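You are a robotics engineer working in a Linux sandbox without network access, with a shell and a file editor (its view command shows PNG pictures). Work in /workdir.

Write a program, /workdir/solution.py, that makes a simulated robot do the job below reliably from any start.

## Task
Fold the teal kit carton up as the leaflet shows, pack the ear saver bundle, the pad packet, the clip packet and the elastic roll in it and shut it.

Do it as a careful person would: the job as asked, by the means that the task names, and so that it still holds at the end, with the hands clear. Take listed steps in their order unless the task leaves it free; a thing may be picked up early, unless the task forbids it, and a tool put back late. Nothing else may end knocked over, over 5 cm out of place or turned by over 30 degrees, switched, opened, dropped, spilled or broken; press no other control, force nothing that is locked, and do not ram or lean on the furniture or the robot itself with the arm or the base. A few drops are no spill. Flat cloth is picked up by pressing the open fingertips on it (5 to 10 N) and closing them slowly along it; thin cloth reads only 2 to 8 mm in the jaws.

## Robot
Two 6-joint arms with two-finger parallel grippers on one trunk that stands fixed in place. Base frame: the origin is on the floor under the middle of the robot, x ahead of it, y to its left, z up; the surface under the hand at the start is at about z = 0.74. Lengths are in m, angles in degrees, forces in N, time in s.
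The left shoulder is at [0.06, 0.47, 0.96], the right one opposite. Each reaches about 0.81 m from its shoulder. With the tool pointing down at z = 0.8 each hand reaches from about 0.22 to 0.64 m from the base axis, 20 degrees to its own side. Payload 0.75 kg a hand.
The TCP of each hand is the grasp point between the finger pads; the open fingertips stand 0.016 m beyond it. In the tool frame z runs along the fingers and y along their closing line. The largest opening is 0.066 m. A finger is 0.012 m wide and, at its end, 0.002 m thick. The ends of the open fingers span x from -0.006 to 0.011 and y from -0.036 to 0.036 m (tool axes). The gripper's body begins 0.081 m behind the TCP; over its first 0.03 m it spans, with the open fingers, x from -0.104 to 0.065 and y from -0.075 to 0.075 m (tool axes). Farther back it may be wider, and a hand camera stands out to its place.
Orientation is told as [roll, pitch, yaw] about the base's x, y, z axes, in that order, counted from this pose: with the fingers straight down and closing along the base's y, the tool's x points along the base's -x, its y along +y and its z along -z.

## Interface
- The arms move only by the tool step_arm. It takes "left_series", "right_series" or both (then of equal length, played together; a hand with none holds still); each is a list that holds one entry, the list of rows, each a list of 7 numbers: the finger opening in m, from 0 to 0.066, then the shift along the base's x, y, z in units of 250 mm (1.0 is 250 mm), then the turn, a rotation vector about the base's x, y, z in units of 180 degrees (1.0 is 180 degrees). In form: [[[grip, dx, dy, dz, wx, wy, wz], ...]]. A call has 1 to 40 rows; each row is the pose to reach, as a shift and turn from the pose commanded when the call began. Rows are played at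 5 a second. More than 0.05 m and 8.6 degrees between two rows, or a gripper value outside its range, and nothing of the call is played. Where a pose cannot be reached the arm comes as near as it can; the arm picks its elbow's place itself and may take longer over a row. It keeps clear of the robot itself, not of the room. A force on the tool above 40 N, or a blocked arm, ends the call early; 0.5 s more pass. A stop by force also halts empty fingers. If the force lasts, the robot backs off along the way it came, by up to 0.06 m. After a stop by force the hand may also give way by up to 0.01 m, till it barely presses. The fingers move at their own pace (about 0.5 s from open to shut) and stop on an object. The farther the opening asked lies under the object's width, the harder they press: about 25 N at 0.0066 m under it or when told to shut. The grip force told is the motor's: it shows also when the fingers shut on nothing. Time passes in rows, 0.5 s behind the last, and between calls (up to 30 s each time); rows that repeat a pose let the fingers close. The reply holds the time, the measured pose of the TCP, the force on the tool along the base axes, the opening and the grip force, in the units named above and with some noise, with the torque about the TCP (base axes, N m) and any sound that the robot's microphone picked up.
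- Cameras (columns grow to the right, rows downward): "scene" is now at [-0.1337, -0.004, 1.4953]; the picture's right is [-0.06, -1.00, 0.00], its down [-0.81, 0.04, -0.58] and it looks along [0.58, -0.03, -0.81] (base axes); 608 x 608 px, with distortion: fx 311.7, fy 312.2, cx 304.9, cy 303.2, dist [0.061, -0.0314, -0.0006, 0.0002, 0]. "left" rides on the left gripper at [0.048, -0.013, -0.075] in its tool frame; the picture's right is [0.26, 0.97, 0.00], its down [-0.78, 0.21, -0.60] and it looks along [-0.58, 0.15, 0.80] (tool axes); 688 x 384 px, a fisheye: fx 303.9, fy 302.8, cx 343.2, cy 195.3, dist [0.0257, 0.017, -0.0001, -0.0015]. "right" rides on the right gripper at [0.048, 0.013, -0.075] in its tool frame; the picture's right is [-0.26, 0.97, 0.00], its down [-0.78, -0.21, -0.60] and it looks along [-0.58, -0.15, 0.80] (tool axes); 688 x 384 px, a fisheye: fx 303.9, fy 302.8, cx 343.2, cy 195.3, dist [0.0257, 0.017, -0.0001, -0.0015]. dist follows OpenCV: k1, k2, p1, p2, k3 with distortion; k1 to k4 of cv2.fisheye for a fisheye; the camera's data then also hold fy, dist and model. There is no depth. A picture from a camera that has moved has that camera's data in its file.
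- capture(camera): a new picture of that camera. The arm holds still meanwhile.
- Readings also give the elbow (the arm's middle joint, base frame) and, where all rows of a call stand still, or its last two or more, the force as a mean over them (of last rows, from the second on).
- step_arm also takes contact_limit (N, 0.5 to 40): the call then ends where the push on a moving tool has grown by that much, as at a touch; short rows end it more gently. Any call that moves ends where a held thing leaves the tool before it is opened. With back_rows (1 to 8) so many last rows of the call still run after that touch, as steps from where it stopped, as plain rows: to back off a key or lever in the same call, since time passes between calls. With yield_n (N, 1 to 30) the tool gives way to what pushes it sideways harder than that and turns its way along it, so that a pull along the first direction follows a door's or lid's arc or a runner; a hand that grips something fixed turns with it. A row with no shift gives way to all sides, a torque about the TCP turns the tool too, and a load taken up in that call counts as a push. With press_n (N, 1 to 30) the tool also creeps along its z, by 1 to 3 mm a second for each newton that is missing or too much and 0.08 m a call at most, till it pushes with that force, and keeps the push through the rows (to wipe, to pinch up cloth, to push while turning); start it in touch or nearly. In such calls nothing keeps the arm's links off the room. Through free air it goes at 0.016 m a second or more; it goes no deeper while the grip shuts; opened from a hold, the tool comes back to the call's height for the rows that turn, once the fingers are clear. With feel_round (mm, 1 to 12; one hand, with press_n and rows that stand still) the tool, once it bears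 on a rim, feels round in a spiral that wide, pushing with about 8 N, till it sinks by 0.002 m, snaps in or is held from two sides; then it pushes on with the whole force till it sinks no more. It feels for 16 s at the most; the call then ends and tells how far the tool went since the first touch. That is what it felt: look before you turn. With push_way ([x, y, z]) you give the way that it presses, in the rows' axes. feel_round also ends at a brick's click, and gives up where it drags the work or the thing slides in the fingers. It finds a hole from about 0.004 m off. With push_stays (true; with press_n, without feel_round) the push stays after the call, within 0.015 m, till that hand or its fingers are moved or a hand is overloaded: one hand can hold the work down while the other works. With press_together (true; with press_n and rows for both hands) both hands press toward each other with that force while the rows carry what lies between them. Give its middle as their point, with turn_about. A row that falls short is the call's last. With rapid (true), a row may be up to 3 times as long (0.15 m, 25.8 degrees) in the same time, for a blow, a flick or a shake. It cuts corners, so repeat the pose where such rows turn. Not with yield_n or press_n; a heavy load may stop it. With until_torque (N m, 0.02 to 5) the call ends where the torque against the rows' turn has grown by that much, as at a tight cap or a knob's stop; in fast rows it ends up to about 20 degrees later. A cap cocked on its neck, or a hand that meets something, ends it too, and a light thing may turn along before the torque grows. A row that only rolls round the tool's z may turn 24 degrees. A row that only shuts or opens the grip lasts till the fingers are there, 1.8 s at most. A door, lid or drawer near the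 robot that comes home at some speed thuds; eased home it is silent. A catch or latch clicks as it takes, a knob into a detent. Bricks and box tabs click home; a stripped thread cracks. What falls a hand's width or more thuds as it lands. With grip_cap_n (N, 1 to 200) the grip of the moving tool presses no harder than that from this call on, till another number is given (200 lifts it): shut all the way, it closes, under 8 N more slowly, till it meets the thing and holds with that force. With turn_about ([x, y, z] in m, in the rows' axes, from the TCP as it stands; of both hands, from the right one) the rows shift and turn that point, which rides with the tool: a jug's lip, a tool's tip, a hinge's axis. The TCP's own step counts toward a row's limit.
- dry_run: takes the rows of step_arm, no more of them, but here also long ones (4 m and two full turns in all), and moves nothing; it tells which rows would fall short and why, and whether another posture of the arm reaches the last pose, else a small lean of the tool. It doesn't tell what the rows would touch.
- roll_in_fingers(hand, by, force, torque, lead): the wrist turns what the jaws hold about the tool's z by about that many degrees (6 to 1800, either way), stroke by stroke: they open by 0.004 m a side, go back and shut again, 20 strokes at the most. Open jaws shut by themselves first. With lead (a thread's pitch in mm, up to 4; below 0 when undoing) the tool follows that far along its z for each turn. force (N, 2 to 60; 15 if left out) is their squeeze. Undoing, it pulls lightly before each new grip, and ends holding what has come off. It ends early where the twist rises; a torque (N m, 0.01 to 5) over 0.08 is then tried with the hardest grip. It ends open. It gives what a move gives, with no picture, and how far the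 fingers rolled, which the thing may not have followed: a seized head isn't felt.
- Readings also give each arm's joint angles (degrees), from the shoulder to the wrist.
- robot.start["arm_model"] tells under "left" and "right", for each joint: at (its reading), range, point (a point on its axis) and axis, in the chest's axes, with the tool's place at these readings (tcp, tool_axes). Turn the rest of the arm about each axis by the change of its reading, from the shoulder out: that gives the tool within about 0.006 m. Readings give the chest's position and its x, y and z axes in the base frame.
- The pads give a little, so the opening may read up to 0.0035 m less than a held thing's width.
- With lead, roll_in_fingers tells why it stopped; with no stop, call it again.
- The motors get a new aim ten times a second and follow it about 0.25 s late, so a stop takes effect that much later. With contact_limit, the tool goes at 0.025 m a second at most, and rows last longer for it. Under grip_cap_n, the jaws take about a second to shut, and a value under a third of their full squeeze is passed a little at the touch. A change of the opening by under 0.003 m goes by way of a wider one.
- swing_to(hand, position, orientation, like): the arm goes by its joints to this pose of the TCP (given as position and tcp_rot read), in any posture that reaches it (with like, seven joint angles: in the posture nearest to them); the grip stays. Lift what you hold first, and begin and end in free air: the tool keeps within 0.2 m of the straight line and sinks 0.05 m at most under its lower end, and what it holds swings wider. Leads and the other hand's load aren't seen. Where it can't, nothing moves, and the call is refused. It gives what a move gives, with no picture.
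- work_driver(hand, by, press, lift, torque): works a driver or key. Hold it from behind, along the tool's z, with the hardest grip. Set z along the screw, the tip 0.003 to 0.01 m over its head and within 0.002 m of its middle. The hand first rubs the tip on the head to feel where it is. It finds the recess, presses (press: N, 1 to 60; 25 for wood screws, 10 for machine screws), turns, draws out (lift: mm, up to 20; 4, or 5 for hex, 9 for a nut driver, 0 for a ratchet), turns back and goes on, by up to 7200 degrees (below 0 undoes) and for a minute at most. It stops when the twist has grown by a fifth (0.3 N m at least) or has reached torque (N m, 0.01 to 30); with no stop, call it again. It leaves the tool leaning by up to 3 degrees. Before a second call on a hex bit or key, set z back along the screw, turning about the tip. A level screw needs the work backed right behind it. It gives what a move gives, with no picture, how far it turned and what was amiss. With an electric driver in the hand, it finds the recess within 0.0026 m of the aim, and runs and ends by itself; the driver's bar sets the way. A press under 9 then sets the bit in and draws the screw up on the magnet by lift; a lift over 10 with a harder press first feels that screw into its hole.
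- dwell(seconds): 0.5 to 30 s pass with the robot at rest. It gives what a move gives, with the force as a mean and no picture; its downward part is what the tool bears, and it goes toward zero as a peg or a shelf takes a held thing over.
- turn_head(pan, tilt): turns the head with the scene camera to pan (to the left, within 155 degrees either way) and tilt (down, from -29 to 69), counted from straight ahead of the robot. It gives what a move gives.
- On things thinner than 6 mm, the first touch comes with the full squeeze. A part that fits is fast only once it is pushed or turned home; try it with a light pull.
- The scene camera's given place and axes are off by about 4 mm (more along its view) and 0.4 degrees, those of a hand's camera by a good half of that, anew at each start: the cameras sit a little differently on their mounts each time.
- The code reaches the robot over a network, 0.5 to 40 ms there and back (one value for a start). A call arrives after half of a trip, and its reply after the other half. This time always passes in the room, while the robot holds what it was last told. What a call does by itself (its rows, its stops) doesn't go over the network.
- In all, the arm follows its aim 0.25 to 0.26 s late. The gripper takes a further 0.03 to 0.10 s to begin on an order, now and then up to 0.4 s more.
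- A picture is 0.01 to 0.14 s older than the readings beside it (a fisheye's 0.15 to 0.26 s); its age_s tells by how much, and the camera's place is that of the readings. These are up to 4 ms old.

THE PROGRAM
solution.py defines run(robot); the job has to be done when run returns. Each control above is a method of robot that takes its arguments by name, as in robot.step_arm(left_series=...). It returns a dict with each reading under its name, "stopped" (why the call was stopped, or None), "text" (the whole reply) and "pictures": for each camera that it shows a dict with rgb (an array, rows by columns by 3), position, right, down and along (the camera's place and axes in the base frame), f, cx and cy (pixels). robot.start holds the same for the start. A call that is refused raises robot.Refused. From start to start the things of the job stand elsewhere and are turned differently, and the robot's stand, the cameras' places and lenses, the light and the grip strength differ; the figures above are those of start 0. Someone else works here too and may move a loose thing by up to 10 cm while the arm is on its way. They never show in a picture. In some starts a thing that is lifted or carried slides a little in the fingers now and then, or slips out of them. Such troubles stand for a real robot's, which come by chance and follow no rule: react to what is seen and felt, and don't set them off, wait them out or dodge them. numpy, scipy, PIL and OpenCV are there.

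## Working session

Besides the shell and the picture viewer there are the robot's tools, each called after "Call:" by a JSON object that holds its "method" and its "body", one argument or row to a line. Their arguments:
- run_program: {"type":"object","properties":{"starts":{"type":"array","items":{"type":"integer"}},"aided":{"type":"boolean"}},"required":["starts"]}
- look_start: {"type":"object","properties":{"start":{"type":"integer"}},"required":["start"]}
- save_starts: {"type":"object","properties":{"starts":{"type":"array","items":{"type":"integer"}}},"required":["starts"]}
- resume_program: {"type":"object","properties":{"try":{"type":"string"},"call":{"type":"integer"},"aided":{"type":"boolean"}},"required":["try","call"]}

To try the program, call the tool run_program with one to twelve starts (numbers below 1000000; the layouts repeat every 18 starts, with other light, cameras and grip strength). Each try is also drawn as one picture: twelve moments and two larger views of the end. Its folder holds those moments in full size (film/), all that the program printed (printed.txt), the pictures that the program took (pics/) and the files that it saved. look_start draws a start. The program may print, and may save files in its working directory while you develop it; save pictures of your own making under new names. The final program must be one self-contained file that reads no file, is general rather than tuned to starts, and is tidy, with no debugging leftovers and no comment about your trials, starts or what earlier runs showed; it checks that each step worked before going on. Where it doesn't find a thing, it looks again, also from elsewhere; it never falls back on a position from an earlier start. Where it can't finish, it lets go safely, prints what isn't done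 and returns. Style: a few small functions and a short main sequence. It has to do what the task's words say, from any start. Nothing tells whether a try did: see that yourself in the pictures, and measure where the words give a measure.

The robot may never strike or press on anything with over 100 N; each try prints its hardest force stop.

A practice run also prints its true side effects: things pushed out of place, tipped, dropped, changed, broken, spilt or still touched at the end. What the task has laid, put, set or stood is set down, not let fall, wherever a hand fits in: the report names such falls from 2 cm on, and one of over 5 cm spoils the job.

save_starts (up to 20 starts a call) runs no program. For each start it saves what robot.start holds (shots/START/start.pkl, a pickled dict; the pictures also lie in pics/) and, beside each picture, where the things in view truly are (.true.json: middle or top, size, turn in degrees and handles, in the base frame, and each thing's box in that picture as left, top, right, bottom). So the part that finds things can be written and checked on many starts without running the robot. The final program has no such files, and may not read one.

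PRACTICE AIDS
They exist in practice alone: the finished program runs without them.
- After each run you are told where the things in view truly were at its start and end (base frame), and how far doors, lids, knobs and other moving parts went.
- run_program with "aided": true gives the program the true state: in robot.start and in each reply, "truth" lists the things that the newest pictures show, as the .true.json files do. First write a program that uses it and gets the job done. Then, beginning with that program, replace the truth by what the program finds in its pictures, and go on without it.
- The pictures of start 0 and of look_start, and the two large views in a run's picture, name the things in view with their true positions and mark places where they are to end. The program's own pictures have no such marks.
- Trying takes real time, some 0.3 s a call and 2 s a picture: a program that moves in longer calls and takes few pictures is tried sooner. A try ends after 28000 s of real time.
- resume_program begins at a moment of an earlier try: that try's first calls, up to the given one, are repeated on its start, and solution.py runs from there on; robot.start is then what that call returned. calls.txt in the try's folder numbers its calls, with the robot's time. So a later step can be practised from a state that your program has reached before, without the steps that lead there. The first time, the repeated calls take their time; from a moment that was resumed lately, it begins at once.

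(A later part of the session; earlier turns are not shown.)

Call:
{"method": "run_program", "body": {
  "starts": [108,109,110,111,112,113,115,116,119,120,122,123],
  "aided": true
}}

```text
start 108: the program ran to its end; ended at 813 s after 409 calls; force stops 1, the hardest at 40 N; side effects: none; picture: runs/108_start108/film.png
truly, at the start (base frame, m): teal kit carton middle [0.444, -0.228, 0.741], turned 170.0 degrees; ear saver bundle middle [0.297, 0.033, 0.75], turned 141.0 degrees; teal kit carton inside top [0.444, -0.23, 0.743], turned 170.0 degrees; pad packet middle [0.518, 0.07, 0.751], turned 31.0 degrees; clip packet middle [0.508, 0.167, 0.751], turned -26.0 degrees; elastic roll middle [0.254, 0.193, 0.75], turned -111.0 degrees; wide pad middle [0.245, 0.28, 0.749], turned -85.0 degrees; shield visor middle [0.499, 0.39, 0.82], turned -93.0 degrees; chin guard middle [0.391, 0.39, 0.747], turned -88.0 degrees; wide pad middle [0.245, 0.35, 0.749], turned -88.0 degrees; teal kit carton inner wall middle [0.478, -0.044, 0.741], turned to 0.0 degrees (shut 90.0, open 0.0); teal kit carton right side middle [0.323, -0.206, 0.741], turned to 0.0 degrees (shut 90.0, open 0.0); teal kit carton right front ear middle [0.346, -0.081, 0.741], turned to -0.0 degrees (shut 90.0, open 0.0); teal kit carton wall top middle [0.472, -0.073, 0.741], turned to -0.0 degrees (shut 90.0, open 0.0); temple pad middle [0.3, 0.415, 0.749], turned -86.0 degrees; teal kit carton front wall middle [0.467, -0.102, 0.741], turned to -0.0 degrees (shut 90.0, open 0.0)
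truly, at the end (base frame, m): teal kit carton middle [0.379, -0.002, 0.741], turned -179.0 degrees; teal kit carton inside top [0.379, -0.003, 0.743], turned -179.0 degrees; temple pad middle [0.3, 0.415, 0.749], turned -86.0 degrees; wide pad middle [0.245, 0.42, 0.749], turned -94.0 degrees; wide pad middle [0.245, 0.35, 0.749], turned -88.0 degrees; temple pad middle [0.3, 0.48, 0.749], turned -93.0 degrees; chin guard middle [0.391, 0.39, 0.747], turned -88.0 degrees; wide pad middle [0.245, 0.49, 0.749], turned -87.0 degrees; wide pad middle [0.245, 0.28, 0.749], turned -85.0 degrees; shield visor middle [0.499, 0.39, 0.82], turned -93.0 degrees; teal kit carton wall top middle [0.378, 0.097, 0.795], turned to 88.8 degrees (shut 90.0, open 0.0); teal kit carton back wall middle [0.38, -0.104, 0.768], turned to 87.7 degrees (shut 90.0, open 0.0); teal kit carton front wall middle [0.378, 0.1, 0.768], turned to 89.5 degrees (shut 90.0, open 0.0); teal kit carton inner wall middle [0.378, 0.093, 0.769], turned to 90.4 degrees (shut 90.0, open 0.0); teal kit carton lid middle [0.379, -0.009, 0.793], turned to 93.4 degrees (shut 90.0, open 0.0); teal kit carton right lid wing middle [0.29, -0.006, 0.772], turned to 99.1 degrees (shut 90.0, open 0.0)
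truly, parts that move: teal kit carton inner wall turns from 90 (shut) to 0 (open) degrees: 0 at the start, 0 to 109.5 on the way, 90.4 at the end; teal kit carton right side turns from 90 (shut) to 0 (open) degrees: 0 at the start, 0 to 149.7 on the way, 91.1 at the end; teal kit carton right front ear turns from 90 (shut) to 0 (open) degrees: -0 at the start, -33.4 to 148.5 on the way, 89.6 at the end; teal kit carton wall top turns from 90 (shut) to 0 (open) degrees: -0 at the start, -0.1 to 96.5 on the way, 88.8 at the end; teal kit carton front wall turns from 90 (shut) to 0 (open) degrees: -0 at the start, -0 to 90.5 on the way, 89.5 at the end; teal kit carton right lid wing turns from 90 (shut) to 0 (open) degrees: 0 at the start, 0 to 172 on the way, 99.1 at the end; teal kit carton right back ear turns from 90 (shut) to 0 (open) degrees: 0 at the start, -33.9 to 172 on the way, 89.5 at the end; teal kit carton left front ear turns from 90 (shut) to 0 (open) degrees: -0 at the start, -20 to 150.7 on the way, 89.6 at the end

start 109: the program ran to its end; ended at 835 s after 421 calls; force stops 7, the hardest at 40 N; side effects: none; picture: runs/108_start109/film.png
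truly, at the start (base frame, m): teal kit carton middle [0.325, -0.341, 0.741], turned 161.0 degrees; ear saver bundle middle [0.493, 0.067, 0.75], turned 19.0 degrees; teal kit carton inside top [0.324, -0.343, 0.743], turned 161.0 degrees; pad packet middle [0.462, -0.049, 0.751], turned 45.0 degrees; clip packet middle [0.293, 0.063, 0.751], turned -95.0 degrees; elastic roll middle [0.337, -0.065, 0.75], turned -125.0 degrees; teal kit carton left back ear middle [0.401, -0.501, 0.741], turned to 0.0 degrees (shut 90.0, open 0.0); teal kit carton left side middle [0.442, -0.381, 0.741], turned to 0.0 degrees (shut 90.0, open 0.0); teal kit carton back wall middle [0.284, -0.463, 0.741], turned to -0.0 degrees (shut 90.0, open 0.0); teal kit carton left lid wing middle [0.35, -0.619, 0.741], turned to 0.0 degrees (shut 90.0, open 0.0); teal kit carton left front ear middle [0.482, -0.26, 0.741], turned to -0.0 degrees (shut 90.0, open 0.0); teal kit carton lid middle [0.244, -0.579, 0.741], turned to 0.0 degrees (shut 90.0, open 0.0); leaflet middle [0.692, -0.392, 0.873], turned -82.0 degrees; teal kit carton front wall middle [0.366, -0.22, 0.741], turned to -0.0 degrees (shut 90.0, open 0.0); teal kit carton right back ear middle [0.167, -0.423, 0.741], turned to 0.0 degrees (shut 90.0, open 0.0); teal kit carton right side middle [0.208, -0.302, 0.741], turned to 0.0 degrees (shut 90.0, open 0.0)
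truly, at the end (base frame, m): teal kit carton middle [0.394, -0.048, 0.742], turned 177.0 degrees; ear saver bundle middle [0.511, 0.153, 0.75], turned 15.0 degrees; teal kit carton inside top [0.394, -0.05, 0.743], turned 177.0 degrees; pad packet middle [0.319, 0.251, 0.751], turned 89.0 degrees; clip packet middle [0.274, 0.146, 0.751], turned -95.0 degrees; elastic roll middle [0.333, 0.175, 0.75], turned -122.0 degrees; teal kit carton left back ear middle [0.462, -0.149, 0.774], turned to 92.0 degrees (shut 90.0, open 0.0); teal kit carton right back ear middle [0.317, -0.142, 0.772], turned to 90.1 degrees (shut 90.0, open 0.0); teal kit carton inner wall middle [0.402, 0.095, 0.783], turned to 2.8 degrees (shut 90.0, open 0.0); teal kit carton back wall middle [0.386, -0.176, 0.742], turned to -0.0 degrees (shut 90.0, open 0.0); teal kit carton right front ear middle [0.327, 0.059, 0.772], turned to 81.0 degrees (shut 90.0, open 0.0); teal kit carton left front ear middle [0.473, 0.051, 0.774], turned to 80.8 degrees (shut 90.0, open 0.0); teal kit carton front wall middle [0.401, 0.079, 0.747], turned to 11.4 degrees (shut 90.0, open 0.0); teal kit carton wall top middle [0.402, 0.104, 0.755], turned to 93.8 degrees (shut 90.0, open 0.0); teal kit carton right side middle [0.293, -0.042, 0.768], turned to 81.1 degrees (shut 90.0, open 0.0); teal kit carton left side middle [0.496, -0.054, 0.768], turned to 77.7 degrees (shut 90.0, open 0.0)
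truly, parts that move: teal kit carton left back ear turns from 90 (shut) to 0 (open) degrees: 0 at the start, -17.5 to 172 on the way, 92 at the end; teal kit carton left side turns from 90 (shut) to 0 (open) degrees: 0 at the start, -0.3 to 144 on the way, 77.7 at the end; teal kit carton back wall turns from 90 (shut) to 0 (open) degrees: -0 at the start, -0.8 to 1.3 on the way, -0 at the end; teal kit carton left lid wing turns from 90 (shut) to 0 (open) degrees: 0 at the start, 0 to 0.3 on the way, 0.3 at the end; teal kit carton left front ear turns from 90 (shut) to 0 (open) degrees: -0 at the start, -17.2 to 151 on the way, 80.8 at the end; teal kit carton lid turns from 90 (shut) to 0 (open) degrees: 0 at the start, -0.1 to 0.1 on the way, -0.1 at the end; teal kit carton front wall turns from 90 (shut) to 0 (open) degrees: -0 at the start, -0 to 38.3 on the way, 11.4 at the end; teal kit carton right back ear turns from 90 (shut) to 0 (open) degrees: 0 at the start, -38.8 to 172 on the way, 90.1 at the end

start 110: the program ran to its end; ended at 898 s after 456 calls; force stops 4, the hardest at 40 N; side effects: none; picture: runs/108_start110/film.png
truly, at the start (base frame, m): teal kit carton middle [0.467, -0.305, 0.741], turned 160.0 degrees; ear saver bundle middle [0.326, 0.008, 0.75], turned -115.0 degrees; teal kit carton inside top [0.466, -0.306, 0.743], turned 160.0 degrees; pad packet middle [0.608, 0.105, 0.751], turned -16.0 degrees; clip packet middle [0.49, 0.074, 0.751], turned 0.0 degrees; elastic roll middle [0.497, -0.011, 0.75], turned -36.0 degrees; teal kit carton right side middle [0.351, -0.262, 0.741], turned to 0.0 degrees (shut 90.0, open 0.0); teal kit carton right front ear middle [0.396, -0.143, 0.741], turned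 to -0.0 degrees (shut 90.0, open 0.0); wide pad middle [0.295, 0.23, 0.749], turned -85.0 degrees; teal kit carton front wall middle [0.511, -0.184, 0.741], turned to -0.0 degrees (shut 90.0, open 0.0); teal kit carton wall top middle [0.522, -0.156, 0.741], turned to -0.0 degrees (shut 90.0, open 0.0); teal kit carton right back ear middle [0.308, -0.382, 0.741], turned to 0.0 degrees (shut 90.0, open 0.0); teal kit carton inner wall middle [0.532, -0.129, 0.741], turned to 0.0 degrees (shut 90.0, open 0.0); wide pad middle [0.295, 0.3, 0.749], turned -88.0 degrees; teal kit carton back wall middle [0.423, -0.425, 0.741], turned to -0.0 degrees (shut 90.0, open 0.0); chin guard middle [0.441, 0.34, 0.747], turned -88.0 degrees
truly, at the end (base frame, m): teal kit carton middle [0.369, -0.025, 0.741], turned 178.0 degrees; teal kit carton inside top [0.369, -0.027, 0.743], turned 178.0 degrees; wide pad middle [0.295, 0.37, 0.749], turned -94.0 degrees; wide pad middle [0.295, 0.44, 0.749], turned -87.0 degrees; temple pad middle [0.35, 0.43, 0.749], turned -93.0 degrees; temple pad middle [0.35, 0.365, 0.749], turned -86.0 degrees; wide pad middle [0.295, 0.3, 0.749], turned -88.0 degrees; chin guard middle [0.441, 0.34, 0.747], turned -88.0 degrees; wide pad middle [0.295, 0.23, 0.749], turned -85.0 degrees; shield visor middle [0.549, 0.34, 0.82], turned -93.0 degrees; teal kit carton back wall middle [0.366, -0.127, 0.768], turned to 87.8 degrees (shut 90.0, open 0.0); teal kit carton wall top middle [0.372, 0.074, 0.795], turned to 84.8 degrees (shut 90.0, open 0.0); teal kit carton front wall middle [0.372, 0.077, 0.768], turned to 89.5 degrees (shut 90.0, open 0.0); teal kit carton inner wall middle [0.372, 0.07, 0.769], turned to 94.4 degrees (shut 90.0,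 open 0.0); teal kit carton lid middle [0.369, -0.032, 0.792], turned to 93.8 degrees (shut 90.0, open 0.0); teal kit carton right lid wing middle [0.28, -0.026, 0.771], turned to 99.2 degrees (shut 90.0, open 0.0)
truly, parts that move: teal kit carton right side turns from 90 (shut) to 0 (open) degrees: 0 at the start, -0.1 to 150.8 on the way, 90.5 at the end; teal kit carton right front ear turns from 90 (shut) to 0 (open) degrees: -0 at the start, -38.5 to 151.9 on the way, 89.6 at the end; teal kit carton front wall turns from 90 (shut) to 0 (open) degrees: -0 at the start, -0.4 to 90.5 on the way, 89.5 at the end; teal kit carton wall top turns from 90 (shut) to 0 (open) degrees: -0 at the start, -0.1 to 97.2 on the way, 84.8 at the end; teal kit carton right back ear turns from 90 (shut) to 0 (open) degrees: 0 at the start, -38.9 to 172 on the way, 89.5 at the end; teal kit carton inner wall turns from 90 (shut) to 0 (open) degrees: 0 at the start, -0.1 to 109.7 on the way, 94.4 at the end; teal kit carton back wall turns from 90 (shut) to 0 (open) degrees: -0 at the start, -2 to 90.5 on the way, 87.8 at the end; teal kit carton right lid wing turns from 90 (shut) to 0 (open) degrees: 0 at the start, 0 to 172 on the way, 99.2 at the end

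start 111: the program ran to its end; ended at 868 s after 441 calls; force stops 0; side effects: none; picture: runs/108_start111/film.png
truly, at the start (base frame, m): teal kit carton middle [0.389, -0.296, 0.741], turned 169.0 degrees; ear saver bundle middle [0.234, 0.028, 0.75], turned -80.0 degrees; teal kit carton inside top [0.389, -0.298, 0.743], turned 169.0 degrees; pad packet middle [0.474, 0.028, 0.751], turned -176.0 degrees; clip packet middle [0.318, 0.253, 0.751], turned -86.0 degrees; elastic roll middle [0.369, 0.02, 0.75], turned 156.0 degrees; teal kit carton right side middle [0.269, -0.272, 0.741], turned to 0.0 degrees (shut 90.0, open 0.0); teal kit carton back wall middle [0.364, -0.422, 0.741], turned to -0.0 degrees (shut 90.0, open 0.0); teal kit carton front wall middle [0.415, -0.17, 0.741], turned to -0.0 degrees (shut 90.0, open 0.0); teal kit carton inner wall middle [0.426, -0.112, 0.741], turned to 0.0 degrees (shut 90.0, open 0.0); teal kit carton left side middle [0.51, -0.32, 0.741], turned to 0.0 degrees (shut 90.0, open 0.0); teal kit carton right back ear middle [0.244, -0.397, 0.741], turned to 0.0 degrees (shut 90.0, open 0.0); teal kit carton right front ear middle [0.294, -0.147, 0.741], turned to -0.0 degrees (shut 90.0, open 0.0); teal kit carton wall top middle [0.421, -0.141, 0.741], turned to -0.0 degrees (shut 90.0, open 0.0); teal kit carton left back ear middle [0.485, -0.445, 0.741], turned to 0.0 degrees (shut 90.0, open 0.0); teal kit carton left front ear middle [0.535, -0.195, 0.741], turned to -0.0 degrees (shut 90.0, open 0.0)
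truly, at the end (base frame, m): teal kit carton middle [0.378, -0.022, 0.741], turned 178.0 degrees; teal kit carton inside top [0.378, -0.024, 0.743], turned 178.0 degrees; shield visor middle [0.449, 0.39, 0.82], turned -93.0 degrees; chin guard middle [0.341, 0.39, 0.747], turned -88.0 degrees; temple pad middle [0.25, 0.415, 0.749], turned -86.0 degrees; temple pad middle [0.25, 0.48, 0.749], turned -93.0 degrees; teal kit carton back wall middle [0.375, -0.125, 0.768], turned to 87.7 degrees (shut 90.0, open 0.0); teal kit carton wall top middle [0.381, 0.076, 0.794], turned to 91.8 degrees (shut 90.0, open 0.0); teal kit carton front wall middle [0.381, 0.08, 0.768], turned to 89.5 degrees (shut 90.0, open 0.0); teal kit carton inner wall middle [0.381, 0.072, 0.768], turned to 87.5 degrees (shut 90.0, open 0.0); teal kit carton lid flap middle [0.381, 0.068, 0.77], turned to 86.8 degrees (shut 90.0, open 0.0); teal kit carton lid middle [0.378, -0.029, 0.793], turned to 93.0 degrees (shut 90.0, open 0.0); leaflet middle [0.688, -0.303, 0.873], turned -101.0 degrees; teal kit carton right lid wing middle [0.289, -0.023, 0.772], turned to 97.6 degrees (shut 90.0, open 0.0); teal kit carton right side middle [0.282, -0.02, 0.768], turned to 91.2 degrees (shut 90.0, open 0.0)
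truly, parts that move: teal kit carton right side turns from 90 (shut) to 0 (open) degrees: 0 at the start, 0 to 152.3 on the way, 91.2 at the end; teal kit carton back wall turns from 90 (shut) to 0 (open) degrees: -0 at the start, -2 to 90.5 on the way, 87.7 at the end; teal kit carton front wall turns from 90 (shut) to 0 (open) degrees: -0 at the start, -0 to 90.5 on the way, 89.5 at the end; teal kit carton inner wall turns from 90 (shut) to 0 (open) degrees: 0 at the start, -0.1 to 109.8 on the way, 87.5 at the end; teal kit carton left side turns from 90 (shut) to 0 (open) degrees: 0 at the start, 0 to 144.3 on the way, 90.9 at the end; teal kit carton right back ear turns from 90 (shut) to 0 (open) degrees: 0 at the start, -44.1 to 172 on the way, 89.5 at the end; teal kit carton right front ear turns from 90 (shut) to 0 (open) degrees: -0 at the start, -43.9 to 151.2 on the way, 89.6 at the end; teal kit carton wall top turns from 90 (shut) to 0 (open) degrees: -0 at the start, -0.1 to 96.6 on the way, 91.8 at the end

start 112: the program ran to its end; ended at 901 s after 454 calls; force stops 1, the hardest at 40 N; side effects: none; picture: runs/108_start112/film.png
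truly, at the start (base frame, m): teal kit carton middle [0.319, -0.191, 0.741], turned 176.0 degrees; ear saver bundle middle [0.409, 0.223, 0.75], turned -7.0 degrees; teal kit carton inside top [0.319, -0.193, 0.743], turned 176.0 degrees; pad packet middle [0.515, 0.031, 0.751], turned 90.0 degrees; clip packet middle [0.273, 0.116, 0.751], turned -52.0 degrees; elastic roll middle [0.437, 0.118, 0.75], turned 30.0 degrees; teal kit carton left side middle [0.442, -0.199, 0.741], turned to 0.0 degrees (shut 90.0, open 0.0); teal kit carton left front ear middle [0.45, -0.072, 0.741], turned to -0.0 degrees (shut 90.0, open 0.0); teal kit carton front wall middle [0.327, -0.063, 0.741], turned to -0.0 degrees (shut 90.0, open 0.0); teal kit carton wall top middle [0.329, -0.034, 0.741], turned to -0.0 degrees (shut 90.0, open 0.0); teal kit carton inner wall middle [0.331, -0.004, 0.741], turned to 0.0 degrees (shut 90.0, open 0.0); teal kit carton left back ear middle [0.434, -0.326, 0.741], turned to 0.0 degrees (shut 90.0, open 0.0); teal kit carton back wall middle [0.311, -0.319, 0.741], turned to -0.0 degrees (shut 90.0, open 0.0); teal kit carton right side middle [0.196, -0.184, 0.741], turned to 0.0 degrees (shut 90.0, open 0.0); teal kit carton right front ear middle [0.205, -0.056, 0.741], turned to -0.0 degrees (shut 90.0, open 0.0); teal kit carton right back ear middle [0.189, -0.311, 0.741], turned to 0.0 degrees (shut 90.0, open 0.0)
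truly, at the end (base frame, m): teal kit carton middle [0.387, -0.023, 0.741], turned 180.0 degrees; teal kit carton inside top [0.387, -0.025, 0.743], turned 180.0 degrees; temple pad middle [0.3, 0.415, 0.749], turned -86.0 degrees; wide pad middle [0.245, 0.42, 0.749], turned -94.0 degrees; temple pad middle [0.3, 0.48, 0.749], turned -93.0 degrees; wide pad middle [0.245, 0.35, 0.749], turned -88.0 degrees; chin guard middle [0.391, 0.39, 0.747], turned -88.0 degrees; wide pad middle [0.245, 0.49, 0.749], turned -87.0 degrees; shield visor middle [0.499, 0.39, 0.82], turned -93.0 degrees; wide pad middle [0.245, 0.28, 0.749], turned -85.0 degrees; teal kit carton back wall middle [0.387, -0.126, 0.768], turned to 87.8 degrees (shut 90.0, open 0.0); teal kit carton wall top middle [0.388, 0.075, 0.795], turned to 89.0 degrees (shut 90.0, open 0.0); teal kit carton front wall middle [0.388, 0.078, 0.768], turned to 89.5 degrees (shut 90.0, open 0.0); teal kit carton inner wall middle [0.388, 0.071, 0.769], turned to 90.2 degrees (shut 90.0, open 0.0); teal kit carton lid middle [0.387, -0.03, 0.792], turned to 93.7 degrees (shut 90.0, open 0.0); teal kit carton right lid wing middle [0.299, -0.027, 0.771], turned to 99.3 degrees (shut 90.0, open 0.0)
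truly, parts that move: teal kit carton left side turns from 90 (shut) to 0 (open) degrees: 0 at the start, -0.3 to 144.4 on the way, 90.5 at the end; teal kit carton left front ear turns from 90 (shut) to 0 (open) degrees: -0 at the start, -18.1 to 154.1 on the way, 89.6 at the end; teal kit carton front wall turns from 90 (shut) to 0 (open) degrees: -0 at the start, -0.2 to 90.8 on the way, 89.5 at the end; teal kit carton wall top turns from 90 (shut) to 0 (open) degrees: -0 at the start, -0.1 to 98 on the way, 89 at the end; teal kit carton inner wall turns from 90 (shut) to 0 (open) degrees: 0 at the start, -0.1 to 108.9 on the way, 90.2 at the end; teal kit carton left back ear turns from 90 (shut) to 0 (open) degrees: 0 at the start, -18.4 to 172 on the way, 89.5 at the end; teal kit carton back wall turns from 90 (shut) to 0 (open) degrees: -0 at the start, -2.5 to 90.5 on the way, 87.8 at the end; teal kit carton right side turns from 90 (shut) to 0 (open) degrees: 0 at the start, 0 to 150.5 on the way, 91.2 at the end

start 113: the program ran to its end; ended at 903 s after 450 calls; force stops 1, the hardest at 40 N; side effects: none; picture: runs/108_start113/film.png
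truly, at the start (base frame, m): teal kit carton middle [0.374, -0.347, 0.741], turned 174.0 degrees; ear saver bundle middle [0.441, 0.112, 0.75], turned -64.0 degrees; teal kit carton inside top [0.374, -0.349, 0.743], turned 174.0 degrees; pad packet middle [0.442, -0.023, 0.751], turned -1.0 degrees; clip packet middle [0.54, -0.014, 0.751], turned -126.0 degrees; elastic roll middle [0.345, -0.071, 0.75], turned 86.0 degrees; teal kit carton inner wall middle [0.395, -0.161, 0.741], turned to -0.0 degrees (shut 90.0, open 0.0); teal kit carton wall top middle [0.391, -0.19, 0.741], turned to -0.0 degrees (shut 90.0, open 0.0); wide pad middle [0.295, 0.23, 0.749], turned -85.0 degrees; teal kit carton front wall middle [0.388, -0.22, 0.741], turned to -0.0 degrees (shut 90.0, open 0.0); teal kit carton right front ear middle [0.266, -0.207, 0.741], turned to -0.0 degrees (shut 90.0, open 0.0); teal kit carton right side middle [0.252, -0.334, 0.741], turned to 0.0 degrees (shut 90.0, open 0.0); wide pad middle [0.295, 0.3, 0.749], turned -88.0 degrees; teal kit carton left side middle [0.496, -0.361, 0.741], turned to 0.0 degrees (shut 90.0, open 0.0); teal kit carton left front ear middle [0.51, -0.234, 0.741], turned to -0.0 degrees (shut 90.0, open 0.0); teal kit carton back wall middle [0.36, -0.475, 0.741], turned to -0.0 degrees (shut 90.0, open 0.0)
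truly, at the end (base frame, m): teal kit carton middle [0.372, -0.027, 0.741], turned 176.0 degrees; teal kit carton inside top [0.372, -0.029, 0.743], turned 176.0 degrees; wide pad middle [0.295, 0.37, 0.749], turned -94.0 degrees; wide pad middle [0.295, 0.44, 0.749], turned -87.0 degrees; temple pad middle [0.35, 0.365, 0.749], turned -86.0 degrees; temple pad middle [0.35, 0.43, 0.749], turned -93.0 degrees; wide pad middle [0.295, 0.3, 0.749], turned -88.0 degrees; chin guard middle [0.441, 0.34, 0.747], turned -88.0 degrees; wide pad middle [0.295, 0.23, 0.749], turned -85.0 degrees; shield visor middle [0.549, 0.341, 0.82], turned -93.0 degrees; teal kit carton back wall middle [0.365, -0.13, 0.768], turned to 87.7 degrees (shut 90.0, open 0.0); teal kit carton wall top middle [0.379, 0.071, 0.794], turned to 92.5 degrees (shut 90.0, open 0.0); teal kit carton front wall middle [0.379, 0.074, 0.768], turned to 89.5 degrees (shut 90.0, open 0.0); teal kit carton inner wall middle [0.379, 0.067, 0.768], turned to 86.7 degrees (shut 90.0, open 0.0); teal kit carton lid flap middle [0.379, 0.063, 0.769], turned to 86.4 degrees (shut 90.0, open 0.0); teal kit carton lid middle [0.372, -0.034, 0.793], turned to 93.4 degrees (shut 90.0, open 0.0)
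truly, parts that move: teal kit carton inner wall turns from 90 (shut) to 0 (open) degrees: -0 at the start, -0 to 110.5 on the way, 86.7 at the end; teal kit carton wall top turns from 90 (shut) to 0 (open) degrees: -0 at the start, -0.1 to 97.6 on the way, 92.5 at the end; teal kit carton front wall turns from 90 (shut) to 0 (open) degrees: -0 at the start, -0 to 90.9 on the way, 89.5 at the end; teal kit carton right front ear turns from 90 (shut) to 0 (open) degrees: -0 at the start, -32.5 to 153.6 on the way, 89.6 at the end; teal kit carton right side turns from 90 (shut) to 0 (open) degrees: 0 at the start, 0 to 149.2 on the way, 90.5 at the end; teal kit carton left side turns from 90 (shut) to 0 (open) degrees: 0 at the start, -0.3 to 145.1 on the way, 90.9 at the end; teal kit carton left front ear turns from 90 (shut) to 0 (open) degrees: -0 at the start, -19.9 to 151.4 on the way, 89.6 at the end; teal kit carton back wall turns from 90 (shut) to 0 (open) degrees: -0 at the start, -2.2 to 90.5 on the way, 87.7 at the end

start 115: the program ran to its end; ended at 778 s after 399 calls; force stops 4, the hardest at 40 N; side effects: none; picture: runs/108_start115/film.png
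truly, at the start (base frame, m): teal kit carton middle [0.392, -0.112, 0.741], turned 157.0 degrees; ear saver bundle middle [0.268, 0.258, 0.75], turned 41.0 degrees; teal kit carton inside top [0.392, -0.113, 0.743], turned 157.0 degrees; pad packet middle [0.545, 0.148, 0.751], turned -6.0 degrees; clip packet middle [0.456, 0.219, 0.751], turned -101.0 degrees; elastic roll middle [0.308, 0.144, 0.75], turned 180.0 degrees; teal kit carton right side middle [0.279, -0.064, 0.741], turned to 0.0 degrees (shut 90.0, open 0.0); teal kit carton right front ear middle [0.329, 0.054, 0.741], turned to -0.0 degrees (shut 90.0, open 0.0); teal kit carton front wall middle [0.442, 0.006, 0.741], turned to -0.0 degrees (shut 90.0, open 0.0); teal kit carton wall top middle [0.454, 0.034, 0.741], turned to -0.0 degrees (shut 90.0, open 0.0); teal kit carton inner wall middle [0.465, 0.061, 0.741], turned to 0.0 degrees (shut 90.0, open 0.0); teal kit carton right back ear middle [0.229, -0.182, 0.741], turned to 0.0 degrees (shut 90.0, open 0.0); teal kit carton back wall middle [0.343, -0.23, 0.741], turned to -0.0 degrees (shut 90.0, open 0.0); teal kit carton left side middle [0.506, -0.16, 0.741], turned to 0.0 degrees (shut 90.0, open 0.0); teal kit carton left front ear middle [0.555, -0.042, 0.741], turned to -0.0 degrees (shut 90.0, open 0.0); wide pad middle [0.245, 0.38, 0.749], turned -85.0 degrees
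truly, at the end (base frame, m): teal kit carton middle [0.37, -0.022, 0.741], turned 177.0 degrees; teal kit carton inside top [0.37, -0.024, 0.743], turned 177.0 degrees; wide pad middle [0.245, 0.38, 0.749], turned -85.0 degrees; wide pad middle [0.245, 0.45, 0.749], turned -88.0 degrees; temple pad middle [0.3, 0.515, 0.749], turned -86.0 degrees; chin guard middle [0.391, 0.49, 0.747], turned -88.0 degrees; wide pad middle [0.245, 0.52, 0.749], turned -94.0 degrees; shield visor middle [0.499, 0.49, 0.82], turned -93.0 degrees; temple pad middle [0.3, 0.58, 0.749], turned -93.0 degrees; wide pad middle [0.245, 0.59, 0.749], turned -87.0 degrees; teal kit carton back wall middle [0.364, -0.125, 0.768], turned to 87.8 degrees (shut 90.0, open 0.0); teal kit carton wall top middle [0.375, 0.076, 0.794], turned to 91.5 degrees (shut 90.0, open 0.0); teal kit carton front wall middle [0.376, 0.079, 0.768], turned to 89.5 degrees (shut 90.0, open 0.0); teal kit carton inner wall middle [0.375, 0.072, 0.768], turned to 87.7 degrees (shut 90.0, open 0.0); teal kit carton lid middle [0.37, -0.029, 0.792], turned to 93.7 degrees (shut 90.0, open 0.0); teal kit carton right lid wing middle [0.281, -0.021, 0.771], turned to 99.1 degrees (shut 90.0, open 0.0)
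truly, parts that move: teal kit carton right side turns from 90 (shut) to 0 (open) degrees: 0 at the start, -0.1 to 147.4 on the way, 90.9 at the end; teal kit carton right front ear turns from 90 (shut) to 0 (open) degrees: -0 at the start, -26.8 to 153.2 on the way, 89.6 at the end; teal kit carton front wall turns from 90 (shut) to 0 (open) degrees: -0 at the start, -0 to 90.5 on the way, 89.5 at the end; teal kit carton wall top turns from 90 (shut) to 0 (open) degrees: -0 at the start, -0.1 to 96.9 on the way, 91.5 at the end; teal kit carton inner wall turns from 90 (shut) to 0 (open) degrees: 0 at the start, -0.1 to 109.1 on the way, 87.7 at the end; teal kit carton right back ear turns from 90 (shut) to 0 (open) degrees: 0 at the start, -27.2 to 172 on the way, 89.6 at the end; teal kit carton back wall turns from 90 (shut) to 0 (open) degrees: -0 at the start, -2.7 to 90.5 on the way, 87.8 at the end; teal kit carton left side turns from 90 (shut) to 0 (open) degrees: 0 at the start, -0.1 to 143.5 on the way, 90 at the end

start 116: the program ran to its end; ended at 999 s after 511 calls; force stops 3, the hardest at 40 N; side effects: none; picture: runs/108_start116/film.png
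truly, at the start (base frame, m): teal kit carton middle [0.487, -0.317, 0.741], turned -175.0 degrees; ear saver bundle middle [0.326, 0.026, 0.75], turned 69.0 degrees; teal kit carton inside top [0.487, -0.319, 0.743], turned -175.0 degrees; pad packet middle [0.435, 0.163, 0.751], turned -114.0 degrees; clip packet middle [0.591, 0.047, 0.751], turned 133.0 degrees; elastic roll middle [0.506, 0.036, 0.75], turned 82.0 degrees; teal kit carton right side middle [0.364, -0.328, 0.741], turned to 0.0 degrees (shut 90.0, open 0.0); teal kit carton front wall middle [0.476, -0.189, 0.741], turned to -0.0 degrees (shut 90.0, open 0.0); teal kit carton right front ear middle [0.354, -0.201, 0.741], turned to -0.0 degrees (shut 90.0, open 0.0); teal kit carton back wall middle [0.498, -0.445, 0.741], turned to -0.0 degrees (shut 90.0, open 0.0); teal kit carton right back ear middle [0.375, -0.455, 0.741], turned to 0.0 degrees (shut 90.0, open 0.0); teal kit carton wall top middle [0.474, -0.16, 0.741], turned to -0.0 degrees (shut 90.0, open 0.0); wide pad middle [0.295, 0.23, 0.749], turned -85.0 degrees; teal kit carton left side middle [0.61, -0.307, 0.741], turned to 0.0 degrees (shut 90.0, open 0.0); teal kit carton inner wall middle [0.471, -0.13, 0.741], turned to 0.0 degrees (shut 90.0, open 0.0); teal kit carton left front ear middle [0.599, -0.18, 0.741], turned to -0.0 degrees (shut 90.0, open 0.0)
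truly, at the end (base frame, m): teal kit carton middle [0.381, 0.008, 0.741], turned -180.0 degrees; teal kit carton inside top [0.381, 0.006, 0.743], turned -180.0 degrees; wide pad middle [0.295, 0.37, 0.749], turned -94.0 degrees; wide pad middle [0.295, 0.44, 0.749], turned -87.0 degrees; temple pad middle [0.35, 0.43, 0.749], turned -93.0 degrees; temple pad middle [0.35, 0.365, 0.749], turned -86.0 degrees; wide pad middle [0.295, 0.3, 0.749], turned -88.0 degrees; chin guard middle [0.441, 0.34, 0.747], turned -88.0 degrees; wide pad middle [0.295, 0.23, 0.749], turned -85.0 degrees; shield visor middle [0.549, 0.34, 0.82], turned -93.0 degrees; teal kit carton wall top middle [0.381, 0.106, 0.794], turned to 92.1 degrees (shut 90.0, open 0.0); teal kit carton front wall middle [0.381, 0.11, 0.768], turned to 89.5 degrees (shut 90.0, open 0.0); teal kit carton inner wall middle [0.381, 0.103, 0.768], turned to 87.1 degrees (shut 90.0, open 0.0); teal kit carton back wall middle [0.382, -0.095, 0.768], turned to 87.8 degrees (shut 90.0, open 0.0); teal kit carton lid middle [0.381, 0.001, 0.792], turned to 93.8 degrees (shut 90.0, open 0.0); teal kit carton right side middle [0.286, 0.008, 0.768], turned to 91.1 degrees (shut 90.0, open 0.0)
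truly, parts that move: teal kit carton right side turns from 90 (shut) to 0 (open) degrees: 0 at the start, -0.1 to 148.6 on the way, 91.1 at the end; teal kit carton front wall turns from 90 (shut) to 0 (open) degrees: -0 at the start, -0 to 91.1 on the way, 89.5 at the end; teal kit carton right front ear turns from 90 (shut) to 0 (open) degrees: -0 at the start, -29.4 to 151.2 on the way, 89.6 at the end; teal kit carton back wall turns from 90 (shut) to 0 (open) degrees: -0 at the start, -2.4 to 90.5 on the way, 87.8 at the end; teal kit carton right back ear turns from 90 (shut) to 0 (open) degrees: 0 at the start, -29.9 to 172 on the way, 89.5 at the end; teal kit carton wall top turns from 90 (shut) to 0 (open) degrees: -0 at the start, -0.1 to 97.5 on the way, 92.1 at the end; teal kit carton left side turns from 90 (shut) to 0 (open) degrees: 0 at the start, -0.1 to 143.8 on the way, 90.5 at the end; teal kit carton inner wall turns from 90 (shut) to 0 (open) degrees: 0 at the start, -0.1 to 109.2 on the way, 87.1 at the end

start 119: the program ran to its end; ended at 996 s after 533 calls; force stops 6, the hardest at 40 N; side effects: kit box lid is still touched; picture: runs/108_start119/film.png
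truly, at the start (base frame, m): teal kit carton middle [0.391, -0.295, 0.741], turned -172.0 degrees; ear saver bundle middle [0.412, 0.113, 0.75], turned 125.0 degrees; teal kit carton inside top [0.391, -0.297, 0.743], turned -172.0 degrees; pad packet middle [0.528, 0.105, 0.751], turned -135.0 degrees; clip packet middle [0.264, 0.209, 0.751], turned -22.0 degrees; elastic roll middle [0.288, 0.068, 0.75], turned -68.0 degrees; teal kit carton front wall middle [0.373, -0.168, 0.741], turned to -0.0 degrees (shut 90.0, open 0.0); teal kit carton right front ear middle [0.252, -0.186, 0.741], turned to -0.0 degrees (shut 90.0, open 0.0); teal kit carton wall top middle [0.369, -0.139, 0.741], turned to -0.0 degrees (shut 90.0, open 0.0); teal kit carton inner wall middle [0.365, -0.11, 0.741], turned to 0.0 degrees (shut 90.0, open 0.0); teal kit carton right side middle [0.269, -0.312, 0.741], turned to 0.0 degrees (shut 90.0, open 0.0); teal kit carton left front ear middle [0.495, -0.153, 0.741], turned to -0.0 degrees (shut 90.0, open 0.0); wide pad middle [0.245, 0.28, 0.749], turned -85.0 degrees; teal kit carton left side middle [0.513, -0.279, 0.741], turned to 0.0 degrees (shut 90.0, open 0.0); teal kit carton back wall middle [0.408, -0.423, 0.741], turned to -0.0 degrees (shut 90.0, open 0.0); teal kit carton right back ear middle [0.286, -0.438, 0.741], turned to 0.0 degrees (shut 90.0, open 0.0)
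truly, at the end (base frame, m): teal kit carton middle [0.593, 0.1, 0.741], turned -137.0 degrees; ear saver bundle middle [0.538, 0.108, 0.753], turned -136.0 degrees; teal kit carton inside top [0.595, 0.099, 0.743], turned -137.0 degrees; pad packet middle [0.598, 0.06, 0.754], turned 122.0 degrees; clip packet middle [0.571, 0.014, 0.754], turned 133.0 degrees; elastic roll middle [0.538, 0.056, 0.753], turned -92.0 degrees; teal kit carton right lid wing middle [0.594, -0.028, 0.847], turned to 104.5 degrees (shut 90.0, open 0.0); teal kit carton right side middle [0.523, 0.034, 0.768], turned to 90.0 degrees (shut 90.0, open 0.0); teal kit carton right back ear middle [0.602, -0.011, 0.768], turned to 113.2 degrees (shut 90.0, open 0.0); teal kit carton lid middle [0.671, 0.017, 0.851], turned to 90.1 degrees (shut 90.0, open 0.0); teal kit carton lid flap middle [0.634, 0.056, 0.954], turned to 28.0 degrees (shut 90.0, open 0.0); teal kit carton back wall middle [0.68, 0.008, 0.752], turned to 22.3 degrees (shut 90.0, open 0.0); teal kit carton wall top middle [0.526, 0.172, 0.794], turned to 91.4 degrees (shut 90.0, open 0.0); temple pad middle [0.3, 0.415, 0.749], turned -86.0 degrees; teal kit carton inner wall middle [0.529, 0.169, 0.768], turned to 87.8 degrees (shut 90.0, open 0.0); wide pad middle [0.245, 0.42, 0.749], turned -94.0 degrees
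truly, parts that move: teal kit carton front wall turns from 90 (shut) to 0 (open) degrees: -0 at the start, -0 to 91.2 on the way, 89.5 at the end; teal kit carton right front ear turns from 90 (shut) to 0 (open) degrees: -0 at the start, -33.5 to 149.7 on the way, 89.6 at the end; teal kit carton wall top turns from 90 (shut) to 0 (open) degrees: -0 at the start, -0.1 to 96.7 on the way, 91.4 at the end; teal kit carton inner wall turns from 90 (shut) to 0 (open) degrees: 0 at the start, 0 to 107.6 on the way, 87.8 at the end; teal kit carton right side turns from 90 (shut) to 0 (open) degrees: 0 at the start, -0.1 to 149.3 on the way, 90 at the end; teal kit carton left front ear turns from 90 (shut) to 0 (open) degrees: -0 at the start, -16.3 to 153.8 on the way, 89.6 at the end; teal kit carton left side turns from 90 (shut) to 0 (open) degrees: 0 at the start, 0 to 143.6 on the way, 89.7 at the end; teal kit carton back wall turns from 90 (shut) to 0 (open) degrees: -0 at the start, -0.8 to 90.9 on the way, 22.3 at the end

start 120: the program ran to its end; ended at 914 s after 465 calls; force stops 1, the hardest at 40 N; side effects: none; picture: runs/108_start120/film.png
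truly, at the start (base frame, m): teal kit carton middle [0.493, -0.318, 0.741], turned 175.0 degrees; ear saver bundle middle [0.324, 0.075, 0.75], turned -142.0 degrees; teal kit carton inside top [0.493, -0.32, 0.743], turned 175.0 degrees; pad packet middle [0.482, 0.094, 0.751], turned -176.0 degrees; clip packet middle [0.574, -0.042, 0.751], turned -116.0 degrees; elastic roll middle [0.472, -0.047, 0.75], turned -58.0 degrees; teal kit carton right front ear middle [0.382, -0.18, 0.741], turned to -0.0 degrees (shut 90.0, open 0.0); teal kit carton right side middle [0.37, -0.307, 0.741], turned to 0.0 degrees (shut 90.0, open 0.0); wide pad middle [0.295, 0.23, 0.749], turned -85.0 degrees; teal kit carton front wall middle [0.505, -0.191, 0.741], turned to -0.0 degrees (shut 90.0, open 0.0); teal kit carton wall top middle [0.508, -0.161, 0.741], turned to -0.0 degrees (shut 90.0, open 0.0); teal kit carton inner wall middle [0.511, -0.132, 0.741], turned to 0.0 degrees (shut 90.0, open 0.0); teal kit carton right back ear middle [0.359, -0.434, 0.741], turned to 0.0 degrees (shut 90.0, open 0.0); wide pad middle [0.295, 0.3, 0.749], turned -88.0 degrees; teal kit carton back wall middle [0.481, -0.446, 0.741], turned to -0.0 degrees (shut 90.0, open 0.0); chin guard middle [0.441, 0.34, 0.747], turned -88.0 degrees
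truly, at the end (base frame, m): teal kit carton middle [0.382, -0.008, 0.741], turned -179.0 degrees; ear saver bundle middle [0.382, 0.107, 0.75], turned 1.0 degrees; teal kit carton inside top [0.382, -0.01, 0.743], turned -179.0 degrees; wide pad middle [0.295, 0.37, 0.749], turned -94.0 degrees; wide pad middle [0.295, 0.44, 0.749], turned -87.0 degrees; temple pad middle [0.35, 0.43, 0.749], turned -93.0 degrees; temple pad middle [0.35, 0.365, 0.749], turned -86.0 degrees; wide pad middle [0.295, 0.3, 0.749], turned -88.0 degrees; chin guard middle [0.441, 0.34, 0.747], turned -88.0 degrees; wide pad middle [0.295, 0.23, 0.749], turned -85.0 degrees; shield visor middle [0.549, 0.34, 0.82], turned -93.0 degrees; teal kit carton back wall middle [0.383, -0.111, 0.768], turned to 87.8 degrees (shut 90.0, open 0.0); teal kit carton wall top middle [0.38, 0.09, 0.795], turned to 90.5 degrees (shut 90.0, open 0.0); teal kit carton front wall middle [0.38, 0.093, 0.768], turned to 89.5 degrees (shut 90.0, open 0.0); teal kit carton inner wall middle [0.381, 0.086, 0.768], turned to 88.7 degrees (shut 90.0, open 0.0); teal kit carton lid middle [0.382, -0.015, 0.792], turned to 93.9 degrees (shut 90.0, open 0.0)
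truly, parts that move: teal kit carton right front ear turns from 90 (shut) to 0 (open) degrees: -0 at the start, -28.2 to 150.6 on the way, 89.6 at the end; teal kit carton right side turns from 90 (shut) to 0 (open) degrees: 0 at the start, -0.1 to 148.4 on the way, 91.1 at the end; teal kit carton front wall turns from 90 (shut) to 0 (open) degrees: -0 at the start, -0.6 to 90.5 on the way, 89.5 at the end; teal kit carton wall top turns from 90 (shut) to 0 (open) degrees: -0 at the start, -0.1 to 94.6 on the way, 90.5 at the end; teal kit carton inner wall turns from 90 (shut) to 0 (open) degrees: 0 at the start, -0.1 to 108.7 on the way, 88.7 at the end; teal kit carton right back ear turns from 90 (shut) to 0 (open) degrees: 0 at the start, -28.6 to 172 on the way, 89.5 at the end; teal kit carton back wall turns from 90 (shut) to 0 (open) degrees: -0 at the start, -3 to 90.5 on the way, 87.8 at the end; teal kit carton right lid wing turns from 90 (shut) to 0 (open) degrees: 0 at the start, -0.1 to 172 on the way, 99.5 at the end

start 122: the program ran to its end; ended at 892 s after 452 calls; force stops 1, the hardest at 40 N; side effects: none; picture: runs/108_start122/film.png
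truly, at the start (base frame, m): teal kit carton middle [0.41, -0.268, 0.741], turned -149.0 degrees; ear saver bundle middle [0.314, 0.107, 0.75], turned -76.0 degrees; teal kit carton inside top [0.411, -0.27, 0.743], turned -149.0 degrees; pad packet middle [0.519, -0.006, 0.751], turned -108.0 degrees; clip packet middle [0.425, 0.132, 0.751], turned -82.0 degrees; elastic roll middle [0.399, 0.039, 0.75], turned 87.0 degrees; teal kit carton front wall middle [0.343, -0.158, 0.741], turned to -0.0 degrees (shut 90.0, open 0.0); teal kit carton wall top middle [0.328, -0.133, 0.741], turned to -0.0 degrees (shut 90.0, open 0.0); teal kit carton inner wall middle [0.313, -0.108, 0.741], turned to 0.0 degrees (shut 90.0, open 0.0); teal kit carton right front ear middle [0.239, -0.223, 0.741], turned to -0.0 degrees (shut 90.0, open 0.0); teal kit carton right side middle [0.304, -0.332, 0.741], turned to 0.0 degrees (shut 90.0, open 0.0); teal kit carton left front ear middle [0.449, -0.095, 0.741], turned to -0.0 degrees (shut 90.0, open 0.0); teal kit carton left side middle [0.515, -0.204, 0.741], turned to 0.0 degrees (shut 90.0, open 0.0); wide pad middle [0.295, 0.23, 0.749], turned -85.0 degrees; teal kit carton back wall middle [0.476, -0.378, 0.741], turned to -0.0 degrees (shut 90.0, open 0.0); teal kit carton right back ear middle [0.371, -0.441, 0.741], turned to 0.0 degrees (shut 90.0, open 0.0)
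truly, at the end (base frame, m): teal kit carton middle [0.369, -0.02, 0.741], turned 180.0 degrees; teal kit carton inside top [0.369, -0.021, 0.743], turned 180.0 degrees; wide pad middle [0.295, 0.37, 0.749], turned -94.0 degrees; wide pad middle [0.295, 0.44, 0.749], turned -87.0 degrees; temple pad middle [0.35, 0.365, 0.749], turned -86.0 degrees; temple pad middle [0.35, 0.43, 0.749], turned -93.0 degrees; wide pad middle [0.295, 0.3, 0.749], turned -88.0 degrees; chin guard middle [0.441, 0.34, 0.747], turned -88.0 degrees; wide pad middle [0.295, 0.23, 0.749], turned -85.0 degrees; shield visor middle [0.549, 0.34, 0.82], turned -93.0 degrees; teal kit carton back wall middle [0.368, -0.122, 0.768], turned to 87.7 degrees (shut 90.0, open 0.0); teal kit carton wall top middle [0.37, 0.079, 0.794], turned to 92.7 degrees (shut 90.0, open 0.0); teal kit carton front wall middle [0.37, 0.082, 0.768], turned to 89.5 degrees (shut 90.0, open 0.0); teal kit carton inner wall middle [0.37, 0.075, 0.768], turned to 86.5 degrees (shut 90.0, open 0.0); teal kit carton lid flap middle [0.37, 0.071, 0.769], turned to 86.5 degrees (shut 90.0, open 0.0); teal kit carton lid middle [0.369, -0.027, 0.793], turned to 93.3 degrees (shut 90.0, open 0.0)
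truly, parts that move: teal kit carton front wall turns from 90 (shut) to 0 (open) degrees: -0 at the start, -0 to 91.5 on the way, 89.5 at the end; teal kit carton wall top turns from 90 (shut) to 0 (open) degrees: -0 at the start, -0.1 to 98 on the way, 92.7 at the end; teal kit carton inner wall turns from 90 (shut) to 0 (open) degrees: 0 at the start, -0.1 to 102.3 on the way, 86.5 at the end; teal kit carton right front ear turns from 90 (shut) to 0 (open) degrees: -0 at the start, -33.9 to 149.2 on the way, 89.6 at the end; teal kit carton right side turns from 90 (shut) to 0 (open) degrees: 0 at the start, -0.1 to 149.8 on the way, 91.1 at the end; teal kit carton left front ear turns from 90 (shut) to 0 (open) degrees: -0 at the start, -15.2 to 153.9 on the way, 89.6 at the end; teal kit carton left side turns from 90 (shut) to 0 (open) degrees: 0 at the start, 0 to 143.4 on the way, 91 at the end; teal kit carton back wall turns from 90 (shut) to 0 (open) degrees: -0 at the start, -0.6 to 90.5 on the way, 87.7 at the end

start 123: the program ran to its end; ended at 737 s after 353 calls; force stops 6, the hardest at 42 N; side effects: none; picture: runs/108_start123/film.png
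truly, at the start (base frame, m): teal kit carton middle [0.357, -0.235, 0.741], turned -154.0 degrees; ear saver bundle middle [0.251, 0.267, 0.75], turned 177.0 degrees; teal kit carton inside top [0.358, -0.237, 0.743], turned -154.0 degrees; pad packet middle [0.485, 0.066, 0.751], turned -44.0 degrees; clip packet middle [0.224, 0.069, 0.751], turned -82.0 degrees; elastic roll middle [0.505, -0.046, 0.75], turned 139.0 degrees; teal kit carton left front ear middle [0.411, -0.066, 0.741], turned to -0.0 degrees (shut 90.0, open 0.0); teal kit carton inner wall middle [0.274, -0.067, 0.741], turned to 0.0 degrees (shut 90.0, open 0.0); teal kit carton front wall middle [0.3, -0.12, 0.741], turned to -0.0 degrees (shut 90.0, open 0.0); teal kit carton wall top middle [0.287, -0.094, 0.741], turned to -0.0 degrees (shut 90.0, open 0.0); teal kit carton right front ear middle [0.19, -0.176, 0.741], turned to -0.0 degrees (shut 90.0, open 0.0); teal kit carton right side middle [0.247, -0.29, 0.741], turned to 0.0 degrees (shut 90.0, open 0.0); shield visor middle [0.449, 0.44, 0.82], turned -93.0 degrees; teal kit carton left side middle [0.468, -0.18, 0.741], turned to 0.0 degrees (shut 90.0, open 0.0); wide pad middle [0.195, 0.33, 0.749], turned -85.0 degrees; teal kit carton back wall middle [0.414, -0.35, 0.741], turned to -0.0 degrees (shut 90.0, open 0.0)
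truly, at the end (base frame, m): teal kit carton middle [0.374, -0.027, 0.741], turned 179.0 degrees; ear saver bundle middle [0.236, 0.25, 0.752], turned 154.0 degrees; teal kit carton inside top [0.374, -0.029, 0.743], turned 179.0 degrees; pad packet middle [0.426, 0.193, 0.751], turned 89.0 degrees; clip packet middle [0.282, 0.161, 0.751], turned 0.0 degrees; elastic roll middle [0.481, 0.159, 0.75], turned 102.0 degrees; wide pad middle [0.195, 0.4, 0.749], turned -88.0 degrees; teal kit carton lid flap middle [0.366, -0.365, 0.838], turned to 69.2 degrees (shut 90.0, open 0.0); chin guard middle [0.341, 0.44, 0.747], turned -88.0 degrees; temple pad middle [0.25, 0.465, 0.749], turned -86.0 degrees; teal kit carton right lid wing middle [0.28, -0.267, 0.808], turned to 99.9 degrees (shut 90.0, open 0.0); teal kit carton lid middle [0.368, -0.271, 0.787], turned to -1.4 degrees (shut 90.0, open 0.0); temple pad middle [0.25, 0.53, 0.749], turned -93.0 degrees; teal kit carton front wall middle [0.376, 0.074, 0.768], turned to 89.5 degrees (shut 90.0, open 0.0); shield visor middle [0.449, 0.44, 0.82], turned -93.0 degrees; teal kit carton wall top middle [0.376, 0.071, 0.794], turned to 93.3 degrees (shut 90.0, open 0.0)
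truly, parts that move: teal kit carton left front ear turns from 90 (shut) to 0 (open) degrees: -0 at the start, -18.7 to 153 on the way, 89.6 at the end; teal kit carton inner wall turns from 90 (shut) to 0 (open) degrees: 0 at the start, 0 to 109.5 on the way, 85.9 at the end; teal kit carton front wall turns from 90 (shut) to 0 (open) degrees: -0 at the start, -0 to 90.8 on the way, 89.5 at the end; teal kit carton wall top turns from 90 (shut) to 0 (open) degrees: -0 at the start, -0.1 to 97.2 on the way, 93.3 at the end; teal kit carton right front ear turns from 90 (shut) to 0 (open) degrees: -0 at the start, -39 to 150.3 on the way, 89.6 at the end; teal kit carton right side turns from 90 (shut) to 0 (open) degrees: 0 at the start, -0.2 to 150.9 on the way, 91.3 at the end; teal kit carton left side turns from 90 (shut) to 0 (open) degrees: 0 at the start, -0.2 to 144.6 on the way, 91 at the end; teal kit carton back wall turns from 90 (shut) to 0 (open) degrees: -0 at the start, -0.8 to 82.7 on the way, 18.7 at the end
```

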